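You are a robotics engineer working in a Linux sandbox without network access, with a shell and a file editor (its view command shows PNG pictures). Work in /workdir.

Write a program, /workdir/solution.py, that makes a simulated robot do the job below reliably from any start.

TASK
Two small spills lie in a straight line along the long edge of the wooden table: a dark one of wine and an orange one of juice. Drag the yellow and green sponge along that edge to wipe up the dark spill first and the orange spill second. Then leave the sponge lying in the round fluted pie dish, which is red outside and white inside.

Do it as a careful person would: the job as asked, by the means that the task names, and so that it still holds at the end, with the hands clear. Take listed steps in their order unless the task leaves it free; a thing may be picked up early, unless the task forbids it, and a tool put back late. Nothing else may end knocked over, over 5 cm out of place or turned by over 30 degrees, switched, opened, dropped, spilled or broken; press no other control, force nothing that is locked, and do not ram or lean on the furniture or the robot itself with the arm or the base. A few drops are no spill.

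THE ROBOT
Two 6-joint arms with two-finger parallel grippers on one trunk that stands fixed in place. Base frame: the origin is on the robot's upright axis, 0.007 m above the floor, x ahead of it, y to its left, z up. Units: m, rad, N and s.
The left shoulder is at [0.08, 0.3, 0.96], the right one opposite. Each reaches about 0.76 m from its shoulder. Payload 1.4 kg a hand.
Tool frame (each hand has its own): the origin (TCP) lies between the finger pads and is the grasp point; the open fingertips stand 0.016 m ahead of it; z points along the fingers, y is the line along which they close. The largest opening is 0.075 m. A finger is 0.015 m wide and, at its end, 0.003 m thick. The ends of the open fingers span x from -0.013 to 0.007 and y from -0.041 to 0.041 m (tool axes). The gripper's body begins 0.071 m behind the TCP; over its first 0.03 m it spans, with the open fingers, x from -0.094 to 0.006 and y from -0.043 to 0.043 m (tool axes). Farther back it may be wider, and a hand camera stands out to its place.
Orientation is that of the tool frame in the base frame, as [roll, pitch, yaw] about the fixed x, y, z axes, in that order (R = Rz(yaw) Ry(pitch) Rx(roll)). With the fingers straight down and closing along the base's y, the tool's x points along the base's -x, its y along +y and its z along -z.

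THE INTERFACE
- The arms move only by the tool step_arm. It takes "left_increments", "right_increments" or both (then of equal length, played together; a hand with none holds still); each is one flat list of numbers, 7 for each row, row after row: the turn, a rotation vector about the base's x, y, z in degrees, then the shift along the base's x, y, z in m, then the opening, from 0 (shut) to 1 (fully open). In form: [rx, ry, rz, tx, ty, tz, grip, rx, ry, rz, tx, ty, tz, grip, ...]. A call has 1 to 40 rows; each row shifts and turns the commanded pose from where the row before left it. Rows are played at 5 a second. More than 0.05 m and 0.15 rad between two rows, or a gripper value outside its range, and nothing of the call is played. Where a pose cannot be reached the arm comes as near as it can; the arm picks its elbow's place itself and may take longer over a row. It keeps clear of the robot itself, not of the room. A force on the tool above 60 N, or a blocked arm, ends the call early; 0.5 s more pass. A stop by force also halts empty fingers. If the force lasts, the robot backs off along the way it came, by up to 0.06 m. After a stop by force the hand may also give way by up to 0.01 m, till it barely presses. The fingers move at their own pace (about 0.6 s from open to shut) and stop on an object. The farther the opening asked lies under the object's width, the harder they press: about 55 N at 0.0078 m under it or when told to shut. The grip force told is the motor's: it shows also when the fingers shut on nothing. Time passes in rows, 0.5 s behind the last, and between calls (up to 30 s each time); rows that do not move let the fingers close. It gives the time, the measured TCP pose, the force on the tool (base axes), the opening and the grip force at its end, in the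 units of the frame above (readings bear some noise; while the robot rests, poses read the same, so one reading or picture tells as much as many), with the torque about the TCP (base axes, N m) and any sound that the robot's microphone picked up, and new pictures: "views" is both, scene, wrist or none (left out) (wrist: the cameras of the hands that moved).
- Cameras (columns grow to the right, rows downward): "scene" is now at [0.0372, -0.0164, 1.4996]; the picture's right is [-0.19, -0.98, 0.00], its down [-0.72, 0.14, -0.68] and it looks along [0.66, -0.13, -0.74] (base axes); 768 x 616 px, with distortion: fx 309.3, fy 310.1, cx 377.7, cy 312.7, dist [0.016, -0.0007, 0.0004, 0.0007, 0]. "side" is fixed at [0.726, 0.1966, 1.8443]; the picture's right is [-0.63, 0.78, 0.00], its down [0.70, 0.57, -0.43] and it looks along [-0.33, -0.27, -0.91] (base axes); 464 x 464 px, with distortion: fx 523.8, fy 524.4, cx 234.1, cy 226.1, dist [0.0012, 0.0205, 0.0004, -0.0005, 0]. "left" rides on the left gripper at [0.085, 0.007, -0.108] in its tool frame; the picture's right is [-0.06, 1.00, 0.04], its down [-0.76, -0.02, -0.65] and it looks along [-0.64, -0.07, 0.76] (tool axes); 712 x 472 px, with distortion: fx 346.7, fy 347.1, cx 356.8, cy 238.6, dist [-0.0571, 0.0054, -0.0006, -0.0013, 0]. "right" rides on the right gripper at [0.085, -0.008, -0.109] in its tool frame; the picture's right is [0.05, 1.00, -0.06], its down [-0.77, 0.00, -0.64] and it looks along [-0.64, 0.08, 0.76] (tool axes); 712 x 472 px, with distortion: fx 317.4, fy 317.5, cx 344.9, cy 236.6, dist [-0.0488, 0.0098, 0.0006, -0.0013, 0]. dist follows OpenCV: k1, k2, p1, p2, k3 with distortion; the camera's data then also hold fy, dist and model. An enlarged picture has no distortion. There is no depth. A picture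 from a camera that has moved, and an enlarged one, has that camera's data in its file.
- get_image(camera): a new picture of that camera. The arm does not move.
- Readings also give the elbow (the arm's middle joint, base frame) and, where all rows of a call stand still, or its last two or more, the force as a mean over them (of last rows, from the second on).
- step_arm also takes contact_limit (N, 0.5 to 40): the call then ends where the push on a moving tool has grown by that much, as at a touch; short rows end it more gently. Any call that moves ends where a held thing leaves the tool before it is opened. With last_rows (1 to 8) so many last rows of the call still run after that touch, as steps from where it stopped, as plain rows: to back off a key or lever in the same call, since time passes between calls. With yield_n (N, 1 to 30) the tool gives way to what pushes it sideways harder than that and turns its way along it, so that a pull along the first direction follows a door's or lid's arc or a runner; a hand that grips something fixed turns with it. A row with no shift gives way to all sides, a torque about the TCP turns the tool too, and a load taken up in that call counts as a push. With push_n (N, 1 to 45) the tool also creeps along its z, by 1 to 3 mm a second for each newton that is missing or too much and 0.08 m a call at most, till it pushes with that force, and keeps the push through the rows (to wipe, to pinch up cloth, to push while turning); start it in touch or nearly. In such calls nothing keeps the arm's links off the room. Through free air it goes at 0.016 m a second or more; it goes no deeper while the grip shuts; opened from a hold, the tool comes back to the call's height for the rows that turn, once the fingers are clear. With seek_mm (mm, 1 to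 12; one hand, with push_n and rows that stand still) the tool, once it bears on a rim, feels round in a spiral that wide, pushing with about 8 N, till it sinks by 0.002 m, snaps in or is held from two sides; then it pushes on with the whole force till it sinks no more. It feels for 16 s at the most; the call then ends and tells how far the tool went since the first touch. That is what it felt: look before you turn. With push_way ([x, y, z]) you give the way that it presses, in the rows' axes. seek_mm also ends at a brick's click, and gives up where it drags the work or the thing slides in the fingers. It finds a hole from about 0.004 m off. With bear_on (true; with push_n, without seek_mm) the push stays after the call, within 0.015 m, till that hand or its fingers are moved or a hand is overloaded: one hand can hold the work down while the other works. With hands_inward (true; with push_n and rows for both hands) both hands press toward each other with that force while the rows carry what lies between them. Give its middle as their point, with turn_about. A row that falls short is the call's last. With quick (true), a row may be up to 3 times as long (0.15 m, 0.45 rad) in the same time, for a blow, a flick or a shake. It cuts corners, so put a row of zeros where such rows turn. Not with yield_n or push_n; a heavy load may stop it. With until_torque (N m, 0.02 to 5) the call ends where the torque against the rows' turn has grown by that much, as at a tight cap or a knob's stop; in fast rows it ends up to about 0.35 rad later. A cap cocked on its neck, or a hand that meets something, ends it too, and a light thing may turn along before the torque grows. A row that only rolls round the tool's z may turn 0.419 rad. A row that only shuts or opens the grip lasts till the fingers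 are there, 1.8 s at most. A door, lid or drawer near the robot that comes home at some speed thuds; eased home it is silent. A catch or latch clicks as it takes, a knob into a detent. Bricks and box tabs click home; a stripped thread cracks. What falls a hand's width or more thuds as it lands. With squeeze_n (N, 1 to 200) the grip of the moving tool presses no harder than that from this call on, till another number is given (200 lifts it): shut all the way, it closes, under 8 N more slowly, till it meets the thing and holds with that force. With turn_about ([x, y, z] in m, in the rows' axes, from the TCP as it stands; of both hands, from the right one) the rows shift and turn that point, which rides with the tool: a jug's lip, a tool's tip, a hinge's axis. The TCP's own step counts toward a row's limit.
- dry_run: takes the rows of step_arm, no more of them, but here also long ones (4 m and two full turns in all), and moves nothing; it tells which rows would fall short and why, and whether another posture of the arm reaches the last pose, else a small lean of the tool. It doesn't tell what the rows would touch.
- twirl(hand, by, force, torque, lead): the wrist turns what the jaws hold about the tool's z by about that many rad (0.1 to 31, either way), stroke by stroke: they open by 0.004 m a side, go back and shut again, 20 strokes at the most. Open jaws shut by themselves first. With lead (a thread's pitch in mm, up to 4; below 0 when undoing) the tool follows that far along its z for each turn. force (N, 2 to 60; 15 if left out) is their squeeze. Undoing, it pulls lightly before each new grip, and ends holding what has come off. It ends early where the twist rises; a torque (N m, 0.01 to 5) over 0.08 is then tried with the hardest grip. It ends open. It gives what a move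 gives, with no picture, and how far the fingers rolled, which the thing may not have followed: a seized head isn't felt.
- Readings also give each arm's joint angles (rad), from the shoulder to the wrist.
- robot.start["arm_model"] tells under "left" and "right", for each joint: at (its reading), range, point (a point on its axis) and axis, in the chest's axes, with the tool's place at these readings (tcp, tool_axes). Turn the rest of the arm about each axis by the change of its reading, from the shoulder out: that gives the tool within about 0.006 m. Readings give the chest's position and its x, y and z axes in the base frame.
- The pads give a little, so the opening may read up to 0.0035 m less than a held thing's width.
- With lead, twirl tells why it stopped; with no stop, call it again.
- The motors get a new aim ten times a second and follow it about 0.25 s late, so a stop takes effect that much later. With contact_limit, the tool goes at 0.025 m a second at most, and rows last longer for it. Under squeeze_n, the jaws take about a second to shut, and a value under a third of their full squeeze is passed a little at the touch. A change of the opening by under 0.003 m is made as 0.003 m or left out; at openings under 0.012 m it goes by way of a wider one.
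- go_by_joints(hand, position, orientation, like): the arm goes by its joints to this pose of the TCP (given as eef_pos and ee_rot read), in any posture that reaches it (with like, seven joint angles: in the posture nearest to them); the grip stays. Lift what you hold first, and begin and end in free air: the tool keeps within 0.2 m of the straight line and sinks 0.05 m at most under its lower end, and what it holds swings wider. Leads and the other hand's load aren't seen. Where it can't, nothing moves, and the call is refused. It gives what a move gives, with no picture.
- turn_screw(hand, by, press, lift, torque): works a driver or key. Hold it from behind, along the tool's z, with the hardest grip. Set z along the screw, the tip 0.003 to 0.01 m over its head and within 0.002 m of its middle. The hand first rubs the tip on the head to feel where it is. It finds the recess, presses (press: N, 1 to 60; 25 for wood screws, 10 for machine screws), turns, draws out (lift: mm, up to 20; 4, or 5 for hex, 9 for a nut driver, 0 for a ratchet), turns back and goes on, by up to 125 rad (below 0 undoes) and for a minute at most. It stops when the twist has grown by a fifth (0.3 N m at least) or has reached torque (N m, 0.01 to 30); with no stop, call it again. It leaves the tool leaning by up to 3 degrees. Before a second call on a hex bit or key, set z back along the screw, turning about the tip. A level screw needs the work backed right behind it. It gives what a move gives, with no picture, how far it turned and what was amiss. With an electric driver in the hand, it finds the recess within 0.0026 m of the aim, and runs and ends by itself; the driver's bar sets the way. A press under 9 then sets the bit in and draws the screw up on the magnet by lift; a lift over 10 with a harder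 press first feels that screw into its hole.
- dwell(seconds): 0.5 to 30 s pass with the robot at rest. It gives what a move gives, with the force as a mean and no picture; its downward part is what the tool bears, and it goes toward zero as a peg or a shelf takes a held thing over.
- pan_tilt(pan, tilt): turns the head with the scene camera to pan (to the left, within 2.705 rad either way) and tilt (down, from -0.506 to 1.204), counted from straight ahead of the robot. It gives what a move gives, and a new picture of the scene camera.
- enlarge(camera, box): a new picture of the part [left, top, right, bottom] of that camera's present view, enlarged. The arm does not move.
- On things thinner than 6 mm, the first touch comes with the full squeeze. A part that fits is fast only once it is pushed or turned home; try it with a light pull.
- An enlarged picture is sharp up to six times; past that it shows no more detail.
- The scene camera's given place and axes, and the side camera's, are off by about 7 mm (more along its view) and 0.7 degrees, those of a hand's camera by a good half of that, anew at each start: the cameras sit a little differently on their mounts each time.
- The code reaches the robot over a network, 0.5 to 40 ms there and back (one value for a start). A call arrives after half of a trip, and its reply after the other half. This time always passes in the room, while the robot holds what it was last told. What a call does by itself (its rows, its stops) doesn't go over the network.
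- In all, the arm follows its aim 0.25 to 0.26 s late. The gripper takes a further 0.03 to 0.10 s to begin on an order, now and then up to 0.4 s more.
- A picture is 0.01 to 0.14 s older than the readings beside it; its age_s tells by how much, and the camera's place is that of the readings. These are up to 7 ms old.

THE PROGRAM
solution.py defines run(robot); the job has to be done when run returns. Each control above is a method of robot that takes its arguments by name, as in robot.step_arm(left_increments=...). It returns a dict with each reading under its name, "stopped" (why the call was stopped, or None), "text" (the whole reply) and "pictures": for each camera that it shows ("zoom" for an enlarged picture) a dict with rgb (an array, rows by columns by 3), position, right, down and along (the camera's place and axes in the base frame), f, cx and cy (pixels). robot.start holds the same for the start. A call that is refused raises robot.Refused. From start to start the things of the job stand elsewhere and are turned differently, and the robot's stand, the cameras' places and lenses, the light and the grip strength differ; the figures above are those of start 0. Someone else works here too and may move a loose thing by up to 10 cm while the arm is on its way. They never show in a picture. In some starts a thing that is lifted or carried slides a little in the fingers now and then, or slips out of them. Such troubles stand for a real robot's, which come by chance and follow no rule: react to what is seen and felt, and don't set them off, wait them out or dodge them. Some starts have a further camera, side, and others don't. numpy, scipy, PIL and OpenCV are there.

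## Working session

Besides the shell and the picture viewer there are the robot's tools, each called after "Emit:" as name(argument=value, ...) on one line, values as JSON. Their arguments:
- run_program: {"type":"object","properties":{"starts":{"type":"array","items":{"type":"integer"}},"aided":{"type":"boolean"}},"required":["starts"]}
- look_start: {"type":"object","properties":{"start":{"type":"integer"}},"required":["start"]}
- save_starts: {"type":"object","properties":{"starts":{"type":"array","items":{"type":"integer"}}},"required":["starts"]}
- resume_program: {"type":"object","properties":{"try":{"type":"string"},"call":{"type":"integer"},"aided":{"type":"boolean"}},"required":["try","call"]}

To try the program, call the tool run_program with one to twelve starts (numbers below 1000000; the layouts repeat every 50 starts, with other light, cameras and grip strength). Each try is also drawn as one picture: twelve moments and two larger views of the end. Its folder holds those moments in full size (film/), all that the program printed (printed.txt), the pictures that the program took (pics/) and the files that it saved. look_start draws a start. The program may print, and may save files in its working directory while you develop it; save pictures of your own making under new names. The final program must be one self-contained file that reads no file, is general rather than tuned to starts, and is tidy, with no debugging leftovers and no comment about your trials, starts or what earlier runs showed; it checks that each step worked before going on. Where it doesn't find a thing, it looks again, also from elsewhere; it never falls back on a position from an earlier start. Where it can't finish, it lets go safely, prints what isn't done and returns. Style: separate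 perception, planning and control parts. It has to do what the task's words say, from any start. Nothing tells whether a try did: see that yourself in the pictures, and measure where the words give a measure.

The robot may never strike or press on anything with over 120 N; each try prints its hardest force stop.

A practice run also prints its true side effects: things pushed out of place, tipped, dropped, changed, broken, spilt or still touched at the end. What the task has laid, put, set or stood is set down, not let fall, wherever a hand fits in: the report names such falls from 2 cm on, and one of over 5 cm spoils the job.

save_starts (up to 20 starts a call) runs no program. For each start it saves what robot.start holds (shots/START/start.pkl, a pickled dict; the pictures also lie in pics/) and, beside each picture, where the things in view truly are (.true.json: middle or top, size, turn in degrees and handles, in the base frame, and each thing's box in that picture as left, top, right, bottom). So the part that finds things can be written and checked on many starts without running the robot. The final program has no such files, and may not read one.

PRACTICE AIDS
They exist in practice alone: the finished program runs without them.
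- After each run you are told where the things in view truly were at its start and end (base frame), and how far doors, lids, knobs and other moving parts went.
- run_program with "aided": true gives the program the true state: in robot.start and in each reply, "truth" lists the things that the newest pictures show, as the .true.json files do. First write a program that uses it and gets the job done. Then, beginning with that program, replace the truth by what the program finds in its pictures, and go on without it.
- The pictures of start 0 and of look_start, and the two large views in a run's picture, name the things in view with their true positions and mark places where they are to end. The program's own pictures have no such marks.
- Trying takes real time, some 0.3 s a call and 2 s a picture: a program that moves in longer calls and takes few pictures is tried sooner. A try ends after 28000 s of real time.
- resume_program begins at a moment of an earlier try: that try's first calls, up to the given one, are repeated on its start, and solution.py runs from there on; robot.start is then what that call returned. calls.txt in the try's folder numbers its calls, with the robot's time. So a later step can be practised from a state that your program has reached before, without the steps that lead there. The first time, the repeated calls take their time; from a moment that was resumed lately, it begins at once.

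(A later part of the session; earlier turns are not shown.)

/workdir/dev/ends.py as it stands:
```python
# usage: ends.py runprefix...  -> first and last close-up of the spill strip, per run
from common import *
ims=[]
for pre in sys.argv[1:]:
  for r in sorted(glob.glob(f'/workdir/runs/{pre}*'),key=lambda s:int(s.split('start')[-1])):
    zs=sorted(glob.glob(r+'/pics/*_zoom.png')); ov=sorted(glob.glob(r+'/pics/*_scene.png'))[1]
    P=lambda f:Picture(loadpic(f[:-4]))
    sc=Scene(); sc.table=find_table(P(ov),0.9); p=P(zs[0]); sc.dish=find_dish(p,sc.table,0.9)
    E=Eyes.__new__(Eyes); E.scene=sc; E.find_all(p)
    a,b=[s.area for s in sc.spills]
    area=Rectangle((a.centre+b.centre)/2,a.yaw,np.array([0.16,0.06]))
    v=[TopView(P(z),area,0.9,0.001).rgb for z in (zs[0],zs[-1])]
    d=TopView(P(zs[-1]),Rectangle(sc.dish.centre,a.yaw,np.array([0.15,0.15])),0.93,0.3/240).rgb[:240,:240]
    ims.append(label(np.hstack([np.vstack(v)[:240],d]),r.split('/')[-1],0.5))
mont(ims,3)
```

View /workdir/m.png

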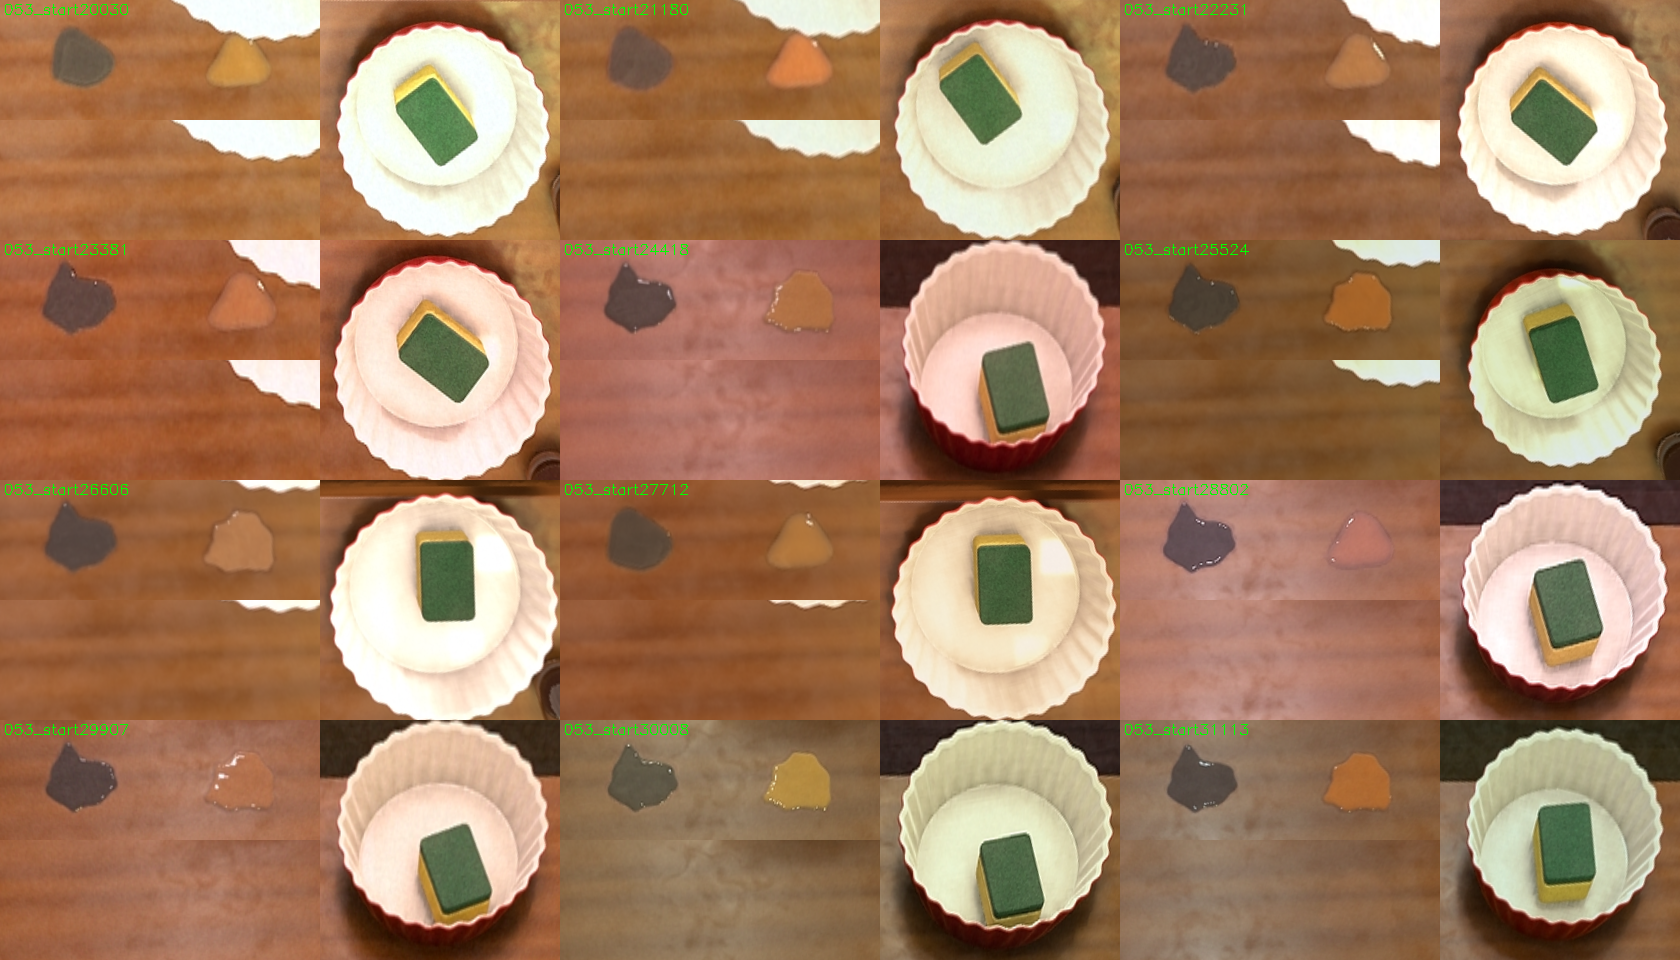

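Emit:
run_program(starts=[40000,41101,42203,43304,44405,45509,46610,47711,48814,49915,50016,51117])

```text
start 40000: the program ran to its end; ended at 128 s after 72 calls; force stops 0; side effects: none; picture: runs/054_start40000/film.png
truly, at the start (base frame, m): sponge middle [0.485, -0.246, 0.909]; pie dish middle [0.677, 0.079, 0.914], turned 1.0 degrees; wine glass middle [0.582, 0.276, 0.945], turned 144.0 degrees; wine glass middle [0.603, -0.287, 0.945], turned 68.0 degrees
truly, at the end (base frame, m): sponge middle [0.645, 0.088, 0.916]; pie dish middle [0.677, 0.079, 0.914], turned 1.0 degrees
The wine is wiped up.
The juice is wiped up.
The sponge lies in the pie dish.

start 41101: the program ran to its end; ended at 124 s after 73 calls; force stops 0; side effects: none; picture: runs/054_start41101/film.png
truly, at the start (base frame, m): sponge middle [0.545, -0.092, 0.923]; pie dish middle [0.646, 0.168, 0.931], turned -70.0 degrees; wine glass middle [0.444, 0.395, 0.959], turned 83.0 degrees; wine glass middle [0.617, -0.205, 0.959], turned 110.0 degrees
truly, at the end (base frame, m): sponge middle [0.618, 0.175, 0.931]; pie dish middle [0.646, 0.168, 0.931], turned -70.0 degrees; wine glass middle [0.444, 0.395, 0.959], turned 83.0 degrees
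The wine is wiped up.
The juice is wiped up.
The sponge lies in the pie dish.

start 42203: the program ran to its end; ended at 94 s after 51 calls; force stops 0; side effects: none; picture: runs/054_start42203/film.png
truly, at the start (base frame, m): sponge middle [0.54, -0.079, 0.911]; pie dish middle [0.619, 0.126, 0.919], turned 15.0 degrees; wine glass middle [0.515, 0.329, 0.948], turned 146.0 degrees; wine glass middle [0.633, -0.235, 0.948], turned 87.0 degrees
truly, at the end (base frame, m): sponge middle [0.608, 0.132, 0.919]; pie dish middle [0.619, 0.126, 0.919], turned 15.0 degrees; wine glass middle [0.515, 0.329, 0.948], turned 146.0 degrees
The wine is wiped up.
The juice is wiped up.
The sponge lies in the pie dish.

start 43304: the program ran to its end; ended at 136 s after 83 calls; force stops 0; side effects: none; picture: runs/054_start43304/film.png
truly, at the start (base frame, m): sponge middle [0.732, -0.092, 0.913]; pie dish middle [0.627, 0.155, 0.918], turned -154.0 degrees; wine glass middle [0.478, 0.387, 0.95], turned 97.0 degrees; wine glass middle [0.602, -0.259, 0.95], turned 42.0 degrees
truly, at the end (base frame, m): sponge middle [0.617, 0.163, 0.92]; pie dish middle [0.627, 0.155, 0.918], turned -154.0 degrees; wine glass middle [0.478, 0.387, 0.95], turned 97.0 degrees
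The wine is wiped up.
The juice is wiped up.
The sponge lies in the pie dish.

start 44405: the program ran to its end; ended at 132 s after 77 calls; force stops 0; side effects: none; picture: runs/054_start44405/film.png
truly, at the start (base frame, m): sponge middle [0.597, -0.134, 0.926]; pie dish middle [0.654, 0.099, 0.932], turned -75.0 degrees; wine glass middle [0.484, 0.294, 0.962], turned 55.0 degrees; wine glass middle [0.619, -0.298, 0.962], turned 126.0 degrees
truly, at the end (base frame, m): sponge middle [0.616, 0.117, 0.933]; pie dish middle [0.654, 0.099, 0.932], turned -75.0 degrees; wine glass middle [0.484, 0.294, 0.962], turned 55.0 degrees
The wine is wiped up.
The juice is wiped up.
The sponge lies in the pie dish.

start 45509: the program ran to its end; ended at 134 s after 83 calls; force stops 0; side effects: none; picture: runs/054_start45509/film.png
truly, at the start (base frame, m): sponge middle [0.688, -0.048, 0.916]; pie dish middle [0.642, 0.242, 0.923], turned 82.0 degrees; wine glass middle [0.54, 0.438, 0.952], turned 137.0 degrees; wine glass middle [0.597, -0.138, 0.952], turned 143.0 degrees
truly, at the end (base frame, m): sponge middle [0.637, 0.245, 0.923]; pie dish middle [0.642, 0.242, 0.923], turned 82.0 degrees; wine glass middle [0.54, 0.438, 0.952], turned 137.0 degrees
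The wine is wiped up.
The juice is wiped up.
The sponge lies in the pie dish.

start 46610: the program ran to its end; ended at 128 s after 73 calls; force stops 0; side effects: none; picture: runs/054_start46610/film.png
truly, at the start (base frame, m): sponge middle [0.523, -0.086, 0.924]; pie dish middle [0.644, 0.215, 0.93], turned 96.0 degrees; wine glass middle [0.529, 0.399, 0.96], turned 83.0 degrees; wine glass middle [0.637, -0.197, 0.96], turned 86.0 degrees
truly, at the end (base frame, m): sponge middle [0.609, 0.232, 0.931]; pie dish middle [0.644, 0.215, 0.93], turned 96.0 degrees; wine glass middle [0.529, 0.399, 0.96], turned 83.0 degrees
The wine is wiped up.
The juice is wiped up.
The sponge lies in the pie dish.

start 47711: the program ran to its end; ended at 159 s after 97 calls; force stops 0; side effects: none; picture: runs/054_start47711/film.png
truly, at the start (base frame, m): sponge middle [0.735, -0.146, 0.922]; pie dish middle [0.675, 0.07, 0.929], turned -3.0 degrees; wine glass middle [0.581, 0.341, 0.958], turned 128.0 degrees; wine glass middle [0.681, -0.334, 0.958], turned 84.0 degrees
truly, at the end (base frame, m): sponge middle [0.645, 0.081, 0.929]; pie dish middle [0.677, 0.07, 0.929], turned -3.0 degrees; wine glass middle [0.581, 0.341, 0.958], turned 128.0 degrees
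The wine is wiped up.
The juice is wiped up.
The sponge lies in the pie dish.

start 48814: the program ran to its end; ended at 115 s after 58 calls; force stops 0; side effects: none; picture: runs/054_start48814/film.png
truly, at the start (base frame, m): sponge middle [0.585, -0.057, 0.908]; pie dish middle [0.665, 0.153, 0.916], turned 106.0 degrees; wine glass middle [0.441, 0.394, 0.944], turned 71.0 degrees; wine glass middle [0.594, -0.204, 0.944], turned 66.0 degrees
truly, at the end (base frame, m): sponge middle [0.647, 0.152, 0.915]; pie dish middle [0.665, 0.153, 0.916], turned 106.0 degrees; wine glass middle [0.441, 0.394, 0.944], turned 71.0 degrees
The wine is wiped up.
The juice is wiped up.
The sponge lies in the pie dish.

start 49915: the program ran to its end; ended at 148 s after 86 calls; force stops 0; side effects: none; picture: runs/054_start49915/film.png
truly, at the start (base frame, m): sponge middle [0.727, -0.054, 0.926]; pie dish middle [0.671, 0.163, 0.933], turned -171.0 degrees; wine glass middle [0.435, 0.407, 0.962], turned 115.0 degrees; wine glass middle [0.585, -0.191, 0.962], turned 45.0 degrees
truly, at the end (base frame, m): sponge middle [0.656, 0.176, 0.933]; pie dish middle [0.671, 0.163, 0.933], turned -171.0 degrees; wine glass middle [0.435, 0.407, 0.962], turned 115.0 degrees
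Setback: the sponge lies at the limit of the arms' reach.
The wine is wiped up.
The juice is wiped up.
The sponge lies in the pie dish.

start 50016: the program ran to its end; ended at 168 s after 95 calls; force stops 0; side effects: none; picture: runs/054_start50016/film.png
truly, at the start (base frame, m): sponge middle [0.61, -0.056, 0.912]; pie dish middle [0.706, 0.171, 0.918], turned -28.0 degrees; wine glass middle [0.576, 0.382, 0.948], turned 65.0 degrees; wine glass middle [0.639, -0.225, 0.948], turned 84.0 degrees
truly, at the end (base frame, m): sponge middle [0.694, 0.172, 0.919]; pie dish middle [0.706, 0.171, 0.918], turned -28.0 degrees; wine glass middle [0.576, 0.382, 0.948], turned 65.0 degrees
The wine is wiped up.
The juice is wiped up.
The sponge lies in the pie dish.

start 51117: the program ran to its end; ended at 170 s after 106 calls; force stops 0; side effects: none; picture: runs/054_start51117/film.png
truly, at the start (base frame, m): sponge middle [0.748, -0.079, 0.911]; pie dish middle [0.666, 0.19, 0.917], turned 164.0 degrees; wine glass middle [0.535, 0.352, 0.948], turned 64.0 degrees; wine glass middle [0.675, -0.191, 0.948], turned 75.0 degrees
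truly, at the end (base frame, m): sponge middle [0.651, 0.195, 0.918]; pie dish middle [0.666, 0.19, 0.917], turned 164.0 degrees; wine glass middle [0.535, 0.352, 0.948], turned 64.0 degrees
The wine is wiped up.
The juice is wiped up.
The sponge lies in the pie dish.
```

Emit:
run_program(starts=[52219,53320,54421,55522,56623,57725,58826,59927,60028,61129,62232,63333])

```text
start 52219: the program ran to its end; ended at 156 s after 97 calls; force stops 0; side effects: none; picture: runs/055_start52219/film.png
truly, at the start (base frame, m): sponge middle [0.673, -0.159, 0.919]; pie dish middle [0.68, 0.078, 0.924], turned -97.0 degrees; wine glass middle [0.444, 0.284, 0.956], turned 141.0 degrees; wine glass middle [0.717, -0.359, 0.956], turned 42.0 degrees
truly, at the end (base frame, m): sponge middle [0.645, 0.095, 0.926]; pie dish middle [0.68, 0.078, 0.924], turned -97.0 degrees; wine glass middle [0.444, 0.284, 0.956], turned 141.0 degrees
The wine is wiped up.
The juice is wiped up.
The sponge lies in the pie dish.

start 53320: the program ran to its end; ended at 128 s after 78 calls; force stops 0; side effects: none; picture: runs/055_start53320/film.png
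truly, at the start (base frame, m): sponge middle [0.603, -0.155, 0.922]; pie dish middle [0.66, 0.085, 0.928], turned -98.0 degrees; wine glass middle [0.525, 0.305, 0.958], turned 147.0 degrees; wine glass middle [0.638, -0.284, 0.958], turned 119.0 degrees
truly, at the end (base frame, m): sponge middle [0.62, 0.094, 0.929]; pie dish middle [0.66, 0.085, 0.928], turned -98.0 degrees; wine glass middle [0.525, 0.305, 0.958], turned 147.0 degrees
The wine is wiped up.
The juice is wiped up.
The sponge lies in the pie dish.

start 54421: the program ran to its end; ended at 150 s after 85 calls; force stops 0; side effects: none; picture: runs/055_start54421/film.png
truly, at the start (base frame, m): sponge middle [0.589, -0.043, 0.923]; pie dish middle [0.639, 0.231, 0.93], turned -149.0 degrees; wine glass middle [0.482, 0.441, 0.959], turned 149.0 degrees; wine glass middle [0.686, -0.11, 0.959], turned 137.0 degrees
truly, at the end (base frame, m): sponge middle [0.616, 0.245, 0.93]; pie dish middle [0.639, 0.231, 0.93], turned -149.0 degrees; wine glass middle [0.482, 0.441, 0.959], turned 149.0 degrees
The wine is wiped up.
The juice is wiped up.
The sponge lies in the pie dish.

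start 55522: the program ran to its end; ended at 159 s after 95 calls; force stops 0; side effects: none; picture: runs/055_start55522/film.png
truly, at the start (base frame, m): sponge middle [0.561, -0.029, 0.911]; pie dish middle [0.623, 0.23, 0.919], turned 91.0 degrees; wine glass middle [0.48, 0.469, 0.948], turned 45.0 degrees; wine glass middle [0.609, -0.14, 0.948], turned 152.0 degrees
truly, at the end (base frame, m): sponge middle [0.591, 0.238, 0.919]; pie dish middle [0.623, 0.23, 0.919], turned 91.0 degrees; wine glass middle [0.48, 0.469, 0.948], turned 45.0 degrees
The wine is wiped up.
The juice is wiped up.
The sponge lies in the pie dish.

start 56623: the program ran to its end; ended at 125 s after 71 calls; force stops 0; side effects: none; picture: runs/055_start56623/film.png
truly, at the start (base frame, m): sponge middle [0.51, -0.075, 0.922]; pie dish middle [0.638, 0.148, 0.927], turned -1.0 degrees; wine glass middle [0.49, 0.392, 0.958], turned 92.0 degrees; wine glass middle [0.584, -0.191, 0.958], turned 122.0 degrees
truly, at the end (base frame, m): sponge middle [0.611, 0.151, 0.928]; pie dish middle [0.638, 0.148, 0.927], turned -1.0 degrees; wine glass middle [0.49, 0.392, 0.958], turned 92.0 degrees
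The wine is wiped up.
The juice is wiped up.
The sponge lies in the pie dish.

start 57725: the program ran to its end; ended at 132 s after 80 calls; force stops 0; side effects: none; picture: runs/055_start57725/film.png
truly, at the start (base frame, m): sponge middle [0.515, -0.205, 0.926]; pie dish middle [0.673, 0.163, 0.931], turned -85.0 degrees; wine glass middle [0.544, 0.409, 0.962], turned 93.0 degrees; wine glass middle [0.645, -0.205, 0.962], turned 81.0 degrees
truly, at the end (base frame, m): sponge middle [0.61, 0.221, 0.932]; pie dish middle [0.637, 0.217, 0.931], turned -85.0 degrees; wine glass middle [0.544, 0.409, 0.962], turned 93.0 degrees
The wine is wiped up.
The juice is wiped up.
The sponge lies in the pie dish.

start 58826: the program ran to its end; ended at 160 s after 100 calls; force stops 0; side effects: none; picture: runs/055_start58826/film.png
truly, at the start (base frame, m): sponge middle [0.717, -0.109, 0.924]; pie dish middle [0.681, 0.124, 0.93], turned 60.0 degrees; wine glass middle [0.611, 0.356, 0.96], turned 53.0 degrees; wine glass middle [0.697, -0.265, 0.96], turned 94.0 degrees
truly, at the end (base frame, m): sponge middle [0.648, 0.128, 0.931]; pie dish middle [0.681, 0.124, 0.93], turned 60.0 degrees; wine glass middle [0.611, 0.356, 0.96], turned 53.0 degrees
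The wine is wiped up.
The juice is wiped up.
The sponge lies in the pie dish.

start 59927: the program ran to its end; ended at 169 s after 107 calls; force stops 0; side effects: none; picture: runs/055_start59927/film.png
truly, at the start (base frame, m): sponge middle [0.639, -0.201, 0.919]; pie dish middle [0.649, 0.087, 0.926], turned 159.0 degrees; wine glass middle [0.492, 0.355, 0.955], turned 134.0 degrees; wine glass middle [0.541, -0.26, 0.955], turned 103.0 degrees
truly, at the end (base frame, m): sponge middle [0.622, 0.108, 0.926]; pie dish middle [0.649, 0.087, 0.926], turned 159.0 degrees; wine glass middle [0.492, 0.355, 0.955], turned 134.0 degrees; wine glass middle [0.541, -0.26, 0.955], turned 103.0 degrees
The wine is wiped up.
The juice is wiped up.
The sponge lies in the pie dish.

start 60028: the program ran to its end; ended at 159 s after 97 calls; force stops 0; side effects: none; picture: runs/055_start60028/film.png
truly, at the start (base frame, m): sponge middle [0.697, -0.155, 0.914]; pie dish middle [0.652, 0.102, 0.922], turned 8.0 degrees; wine glass middle [0.555, 0.315, 0.95], turned 33.0 degrees; wine glass middle [0.647, -0.286, 0.95], turned 75.0 degrees
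truly, at the end (base frame, m): sponge middle [0.627, 0.109, 0.921]; pie dish middle [0.652, 0.102, 0.922], turned 8.0 degrees; wine glass middle [0.555, 0.315, 0.95], turned 33.0 degrees
The wine is wiped up.
The juice is wiped up.
The sponge lies in the pie dish.

start 61129: the program ran to its end; ended at 159 s after 97 calls; force stops 0; side effects: none; picture: runs/055_start61129/film.png
truly, at the start (base frame, m): sponge middle [0.652, -0.125, 0.921]; pie dish middle [0.676, 0.119, 0.926], turned 168.0 degrees; wine glass middle [0.48, 0.362, 0.957], turned 98.0 degrees; wine glass middle [0.585, -0.227, 0.957], turned 94.0 degrees
truly, at the end (base frame, m): sponge middle [0.652, 0.124, 0.928]; pie dish middle [0.676, 0.119, 0.926], turned 168.0 degrees; wine glass middle [0.48, 0.362, 0.957], turned 98.0 degrees
The wine is wiped up.
The juice is wiped up.
The sponge lies in the pie dish.

start 62232: the program ran to its end; ended at 131 s after 77 calls; force stops 0; side effects: none; picture: runs/055_start62232/film.png
truly, at the start (base frame, m): sponge middle [0.544, -0.053, 0.913]; pie dish middle [0.627, 0.152, 0.918], turned -174.0 degrees; wine glass middle [0.515, 0.328, 0.949], turned 58.0 degrees; wine glass middle [0.586, -0.273, 0.949], turned 70.0 degrees
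truly, at the end (base frame, m): sponge middle [0.594, 0.153, 0.92]; pie dish middle [0.627, 0.152, 0.918], turned -174.0 degrees; wine glass middle [0.515, 0.328, 0.949], turned 58.0 degrees
The wine is wiped up.
The juice is wiped up.
The sponge lies in the pie dish.

start 63333: the program ran to its end; ended at 128 s after 79 calls; force stops 0; side effects: none; picture: runs/055_start63333/film.png
truly, at the start (base frame, m): sponge middle [0.487, -0.127, 0.918]; pie dish middle [0.625, 0.214, 0.923], turned 104.0 degrees; wine glass middle [0.586, -0.198, 0.954], turned 73.0 degrees; wine glass middle [0.535, 0.464, 0.954], turned 83.0 degrees
truly, at the end (base frame, m): sponge middle [0.591, 0.218, 0.925]; pie dish middle [0.625, 0.214, 0.923], turned 104.0 degrees; wine glass middle [0.535, 0.464, 0.954], turned 83.0 degrees
The wine is wiped up.
The juice is wiped up.
The sponge lies in the pie dish.
```

```bash
cd /workdir && python dev/ends.py 054 && cp m.png m54.png && python dev/ends.py 055
```

```text
(no output)
```

View /workdir/m54.png

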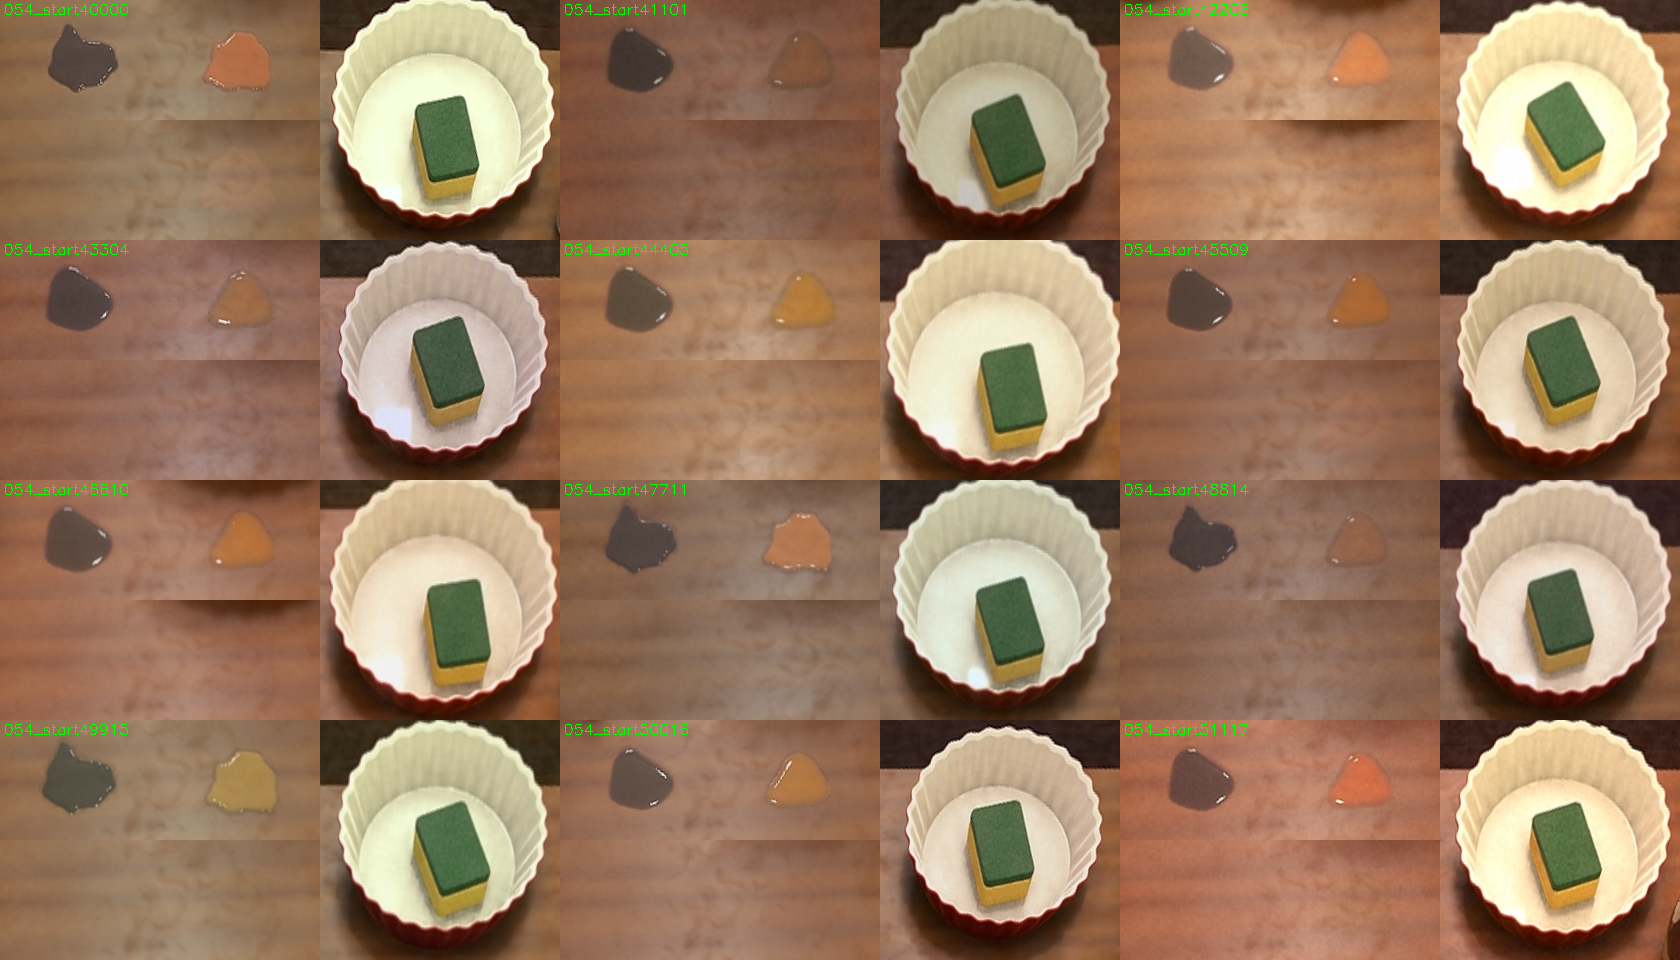

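View /workdir/m.png

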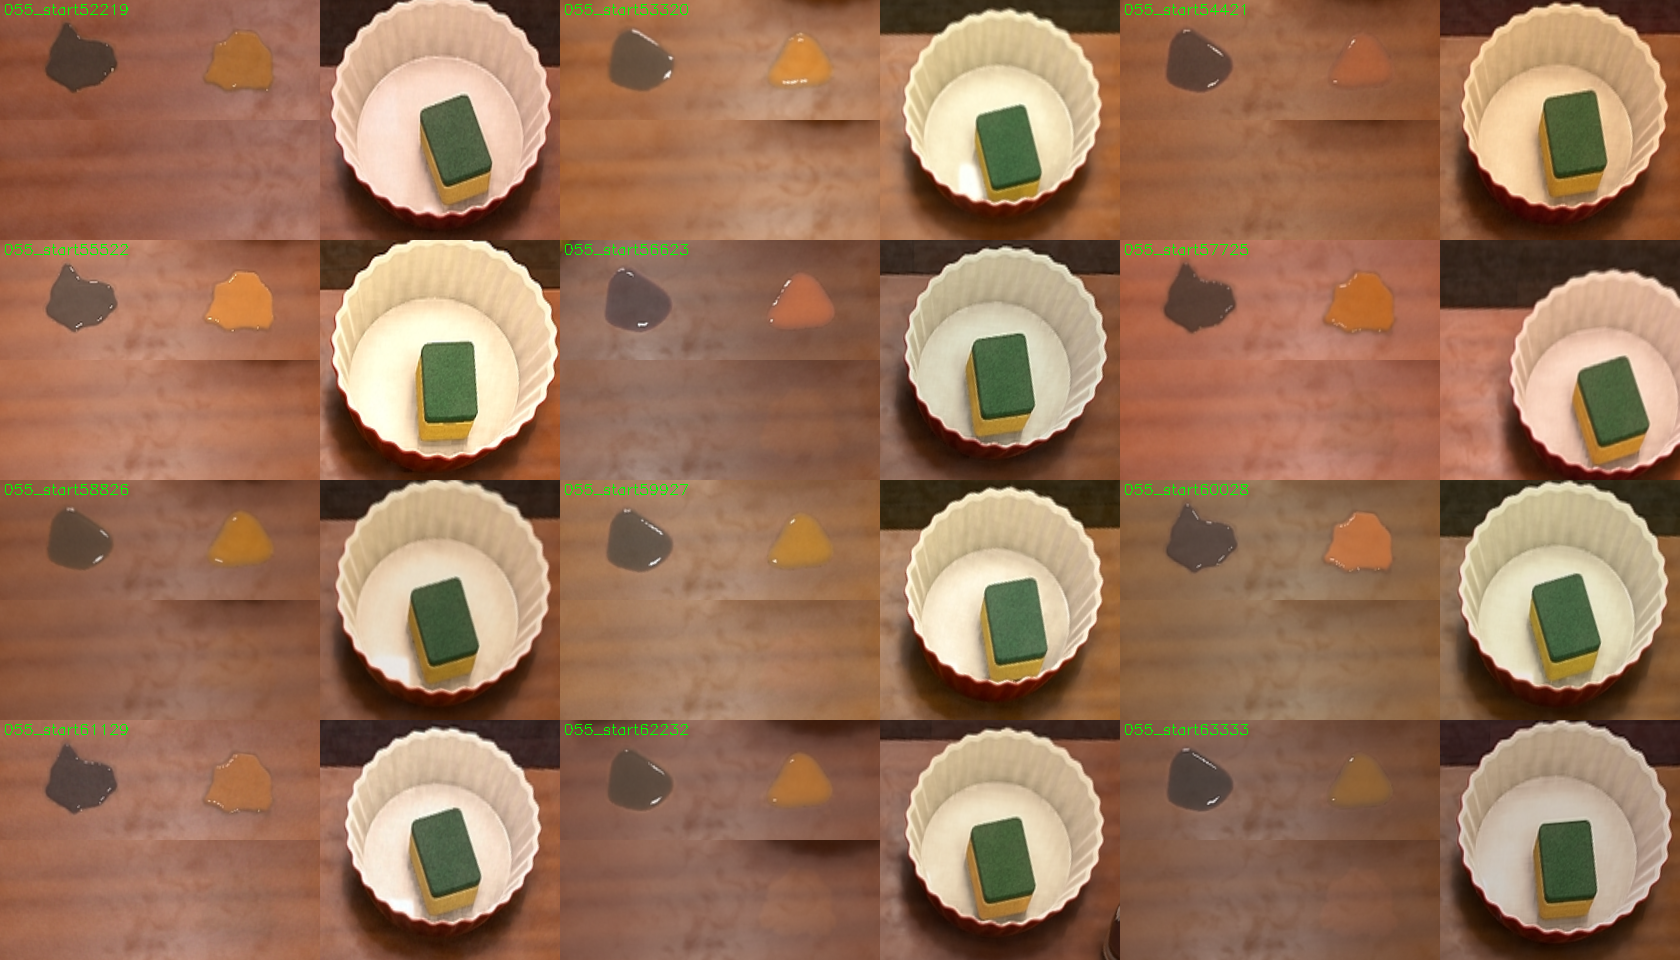

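View /workdir/runs/055_start57725/film.png

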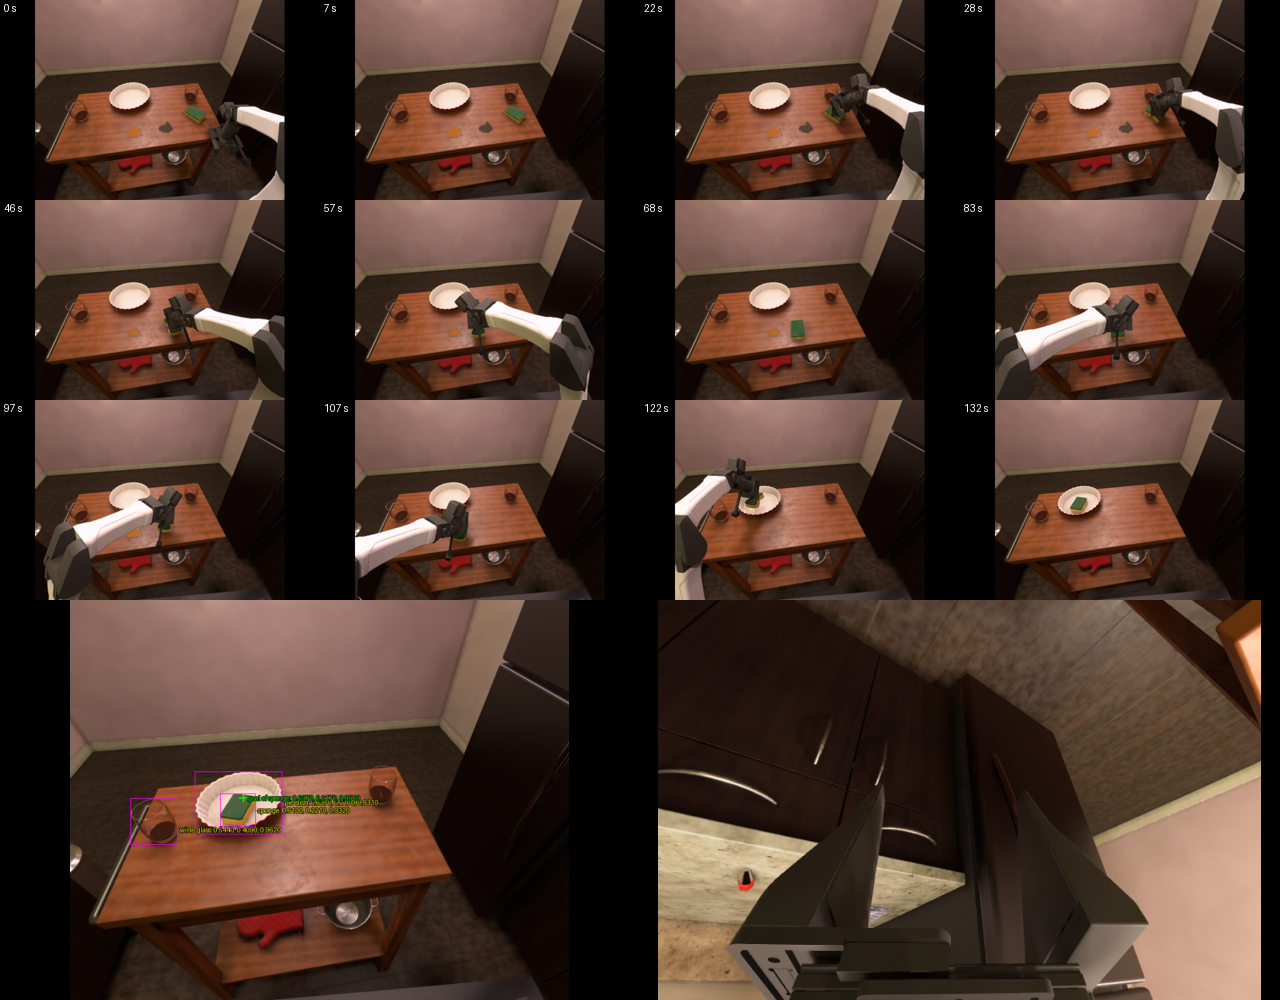

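Emit:
run_program(starts=[64434,65535,66636,67737,68838,69939,70040,71141,72242,73343,74444,75545])

```text
start 64434: the program ran to its end; ended at 125 s after 81 calls; force stops 0; side effects: none; picture: runs/056_start64434/film.png
truly, at the start (base frame, m): sponge middle [0.664, -0.088, 0.911]; pie dish middle [0.707, 0.114, 0.918], turned 178.0 degrees; wine glass middle [0.593, 0.418, 0.947], turned 91.0 degrees; wine glass middle [0.666, -0.187, 0.947], turned 100.0 degrees
truly, at the end (base frame, m): sponge middle [0.695, 0.115, 0.918]; pie dish middle [0.707, 0.114, 0.918], turned 178.0 degrees; wine glass middle [0.593, 0.418, 0.947], turned 91.0 degrees
The wine is wiped up.
The juice is wiped up.
The sponge lies in the pie dish.

start 65535: the program ran to its end; ended at 166 s after 95 calls; force stops 0; side effects: none; picture: runs/056_start65535/film.png
truly, at the start (base frame, m): sponge middle [0.64, -0.093, 0.923]; pie dish middle [0.655, 0.115, 0.93], turned 75.0 degrees; wine glass middle [0.555, 0.352, 0.959], turned 62.0 degrees; wine glass middle [0.593, -0.263, 0.959], turned 66.0 degrees
truly, at the end (base frame, m): sponge middle [0.638, 0.119, 0.93]; pie dish middle [0.655, 0.115, 0.93], turned 75.0 degrees; wine glass middle [0.555, 0.352, 0.959], turned 62.0 degrees
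The wine is wiped up.
The juice is wiped up.
The sponge lies in the pie dish.

start 66636: the program ran to its end; ended at 174 s after 97 calls; force stops 0; side effects: none; picture: runs/056_start66636/film.png
truly, at the start (base frame, m): sponge middle [0.56, 0.018, 0.913]; pie dish middle [0.644, 0.221, 0.92], turned 175.0 degrees; wine glass middle [0.479, 0.473, 0.95], turned 42.0 degrees; wine glass middle [0.669, -0.181, 0.95], turned 145.0 degrees
truly, at the end (base frame, m): sponge middle [0.632, 0.218, 0.92]; pie dish middle [0.644, 0.221, 0.92], turned 175.0 degrees; wine glass middle [0.479, 0.473, 0.95], turned 42.0 degrees
The wine is wiped up.
The juice is wiped up.
The sponge lies in the pie dish.

start 67737: the program ran to its end; ended at 89 s after 50 calls; force stops 0; side effects: none; picture: runs/056_start67737/film.png
truly, at the start (base frame, m): sponge middle [0.577, -0.027, 0.915]; pie dish middle [0.649, 0.169, 0.921], turned 178.0 degrees; wine glass middle [0.535, 0.446, 0.951], turned 62.0 degrees; wine glass middle [0.612, -0.208, 0.951], turned 99.0 degrees
truly, at the end (base frame, m): sponge middle [0.627, 0.182, 0.922]; pie dish middle [0.649, 0.169, 0.921], turned 178.0 degrees; wine glass middle [0.535, 0.446, 0.951], turned 62.0 degrees
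The wine is wiped up.
The juice is wiped up.
The sponge lies in the pie dish.

start 68838: the program ran to its end; ended at 87 s after 54 calls; force stops 0; side effects: none; picture: runs/056_start68838/film.png
truly, at the start (base frame, m): sponge middle [0.596, -0.25, 0.919]; pie dish middle [0.638, -0.009, 0.926], turned 71.0 degrees; wine glass middle [0.49, 0.145, 0.955], turned 134.0 degrees; wine glass middle [0.551, -0.398, 0.955], turned 90.0 degrees
truly, at the end (base frame, m): sponge middle [0.624, -0.026, 0.926]; pie dish middle [0.638, -0.009, 0.926], turned 71.0 degrees; wine glass middle [0.551, -0.398, 0.955], turned 90.0 degrees
The wine is wiped up.
The juice is wiped up.
The sponge lies in the pie dish.

start 69939: the program ran to its end; ended at 116 s after 70 calls; force stops 0; side effects: none; picture: runs/056_start69939/film.png
truly, at the start (base frame, m): sponge middle [0.599, -0.068, 0.912]; pie dish middle [0.589, 0.247, 0.919], turned -16.0 degrees; wine glass middle [0.494, 0.432, 0.948], turned 139.0 degrees; wine glass middle [0.649, -0.167, 0.948], turned 97.0 degrees
truly, at the end (base frame, m): sponge middle [0.575, 0.255, 0.919]; pie dish middle [0.589, 0.247, 0.919], turned -16.0 degrees; wine glass middle [0.494, 0.432, 0.948], turned 139.0 degrees
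The wine is wiped up.
The juice is wiped up.
The sponge lies in the pie dish.

start 70040: the program ran to its end; ended at 170 s after 103 calls; force stops 0; side effects: none; picture: runs/056_start70040/film.png
truly, at the start (base frame, m): sponge middle [0.67, -0.129, 0.912]; pie dish middle [0.67, 0.119, 0.917], turned 149.0 degrees; wine glass middle [0.529, 0.453, 0.948], turned 101.0 degrees; wine glass middle [0.571, -0.211, 0.948], turned 110.0 degrees
truly, at the end (base frame, m): sponge middle [0.636, 0.132, 0.918]; pie dish middle [0.67, 0.119, 0.917], turned 149.0 degrees; wine glass middle [0.529, 0.453, 0.948], turned 101.0 degrees
Setback: the hand has no room at the sponge.
The wine is wiped up.
The juice is wiped up.
The sponge lies in the pie dish.

start 71141: the program ran to its end; ended at 134 s after 80 calls; force stops 0; side effects: none; picture: runs/056_start71141/film.png
truly, at the start (base frame, m): sponge middle [0.599, -0.032, 0.915]; pie dish middle [0.623, 0.167, 0.922], turned 4.0 degrees; wine glass middle [0.588, -0.192, 0.952], turned 144.0 degrees; wine glass middle [0.542, 0.389, 0.952], turned 60.0 degrees
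truly, at the end (base frame, m): sponge middle [0.592, 0.168, 0.923]; pie dish middle [0.623, 0.167, 0.922], turned 4.0 degrees; wine glass middle [0.542, 0.389, 0.952], turned 60.0 degrees
Setback: the hand has no room at the sponge.
The wine is wiped up.
The juice is wiped up.
The sponge lies in the pie dish.

start 72242: the program ran to its end; ended at 152 s after 93 calls; force stops 0; side effects: none; picture: runs/056_start72242/film.png
truly, at the start (base frame, m): sponge middle [0.748, -0.086, 0.92]; pie dish middle [0.675, 0.122, 0.926], turned -103.0 degrees; wine glass middle [0.513, 0.277, 0.957], turned 65.0 degrees; wine glass middle [0.621, -0.251, 0.957], turned 68.0 degrees
truly, at the end (base frame, m): sponge middle [0.648, 0.123, 0.927]; pie dish middle [0.677, 0.121, 0.926], turned -103.0 degrees; wine glass middle [0.513, 0.277, 0.957], turned 65.0 degrees
The wine is wiped up.
The juice is wiped up.
The sponge lies in the pie dish.

start 73343: the program ran to its end; ended at 119 s after 72 calls; force stops 0; side effects: none; picture: runs/056_start73343/film.png
truly, at the start (base frame, m): sponge middle [0.63, -0.104, 0.916]; pie dish middle [0.629, 0.137, 0.922], turned 80.0 degrees; wine glass middle [0.533, -0.278, 0.952], turned 133.0 degrees; wine glass middle [0.514, 0.402, 0.952], turned 113.0 degrees
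truly, at the end (base frame, m): sponge middle [0.621, 0.149, 0.923]; pie dish middle [0.629, 0.137, 0.922], turned 80.0 degrees; wine glass middle [0.514, 0.402, 0.952], turned 113.0 degrees; wine glass middle [0.533, -0.278, 0.952], turned 133.0 degrees
The wine is wiped up.
The juice is wiped up.
The sponge lies in the pie dish.

start 74444: the program ran to its end; ended at 137 s after 75 calls; force stops 0; side effects: none; picture: runs/056_start74444/film.png
truly, at the start (base frame, m): sponge middle [0.629, -0.055, 0.925]; pie dish middle [0.689, 0.141, 0.931], turned -4.0 degrees; wine glass middle [0.56, 0.331, 0.961], turned 89.0 degrees; wine glass middle [0.639, -0.269, 0.961], turned 102.0 degrees
truly, at the end (base frame, m): sponge middle [0.68, 0.151, 0.932]; pie dish middle [0.689, 0.141, 0.931], turned -4.0 degrees; wine glass middle [0.56, 0.331, 0.961], turned 89.0 degrees
The wine is wiped up.
The juice is wiped up.
The sponge lies in the pie dish.

start 75545: the program ran to its end; ended at 121 s after 75 calls; force stops 0; side effects: none; picture: runs/056_start75545/film.png
truly, at the start (base frame, m): sponge middle [0.557, -0.199, 0.923]; pie dish middle [0.667, 0.112, 0.931], turned 78.0 degrees; wine glass middle [0.568, 0.369, 0.959], turned 87.0 degrees; wine glass middle [0.67, -0.303, 0.959], turned 98.0 degrees
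truly, at the end (base frame, m): sponge middle [0.635, 0.13, 0.93]; pie dish middle [0.667, 0.112, 0.931], turned 78.0 degrees; wine glass middle [0.568, 0.369, 0.959], turned 87.0 degrees
The wine is wiped up.
The juice is wiped up.
The sponge lies in the pie dish.
```

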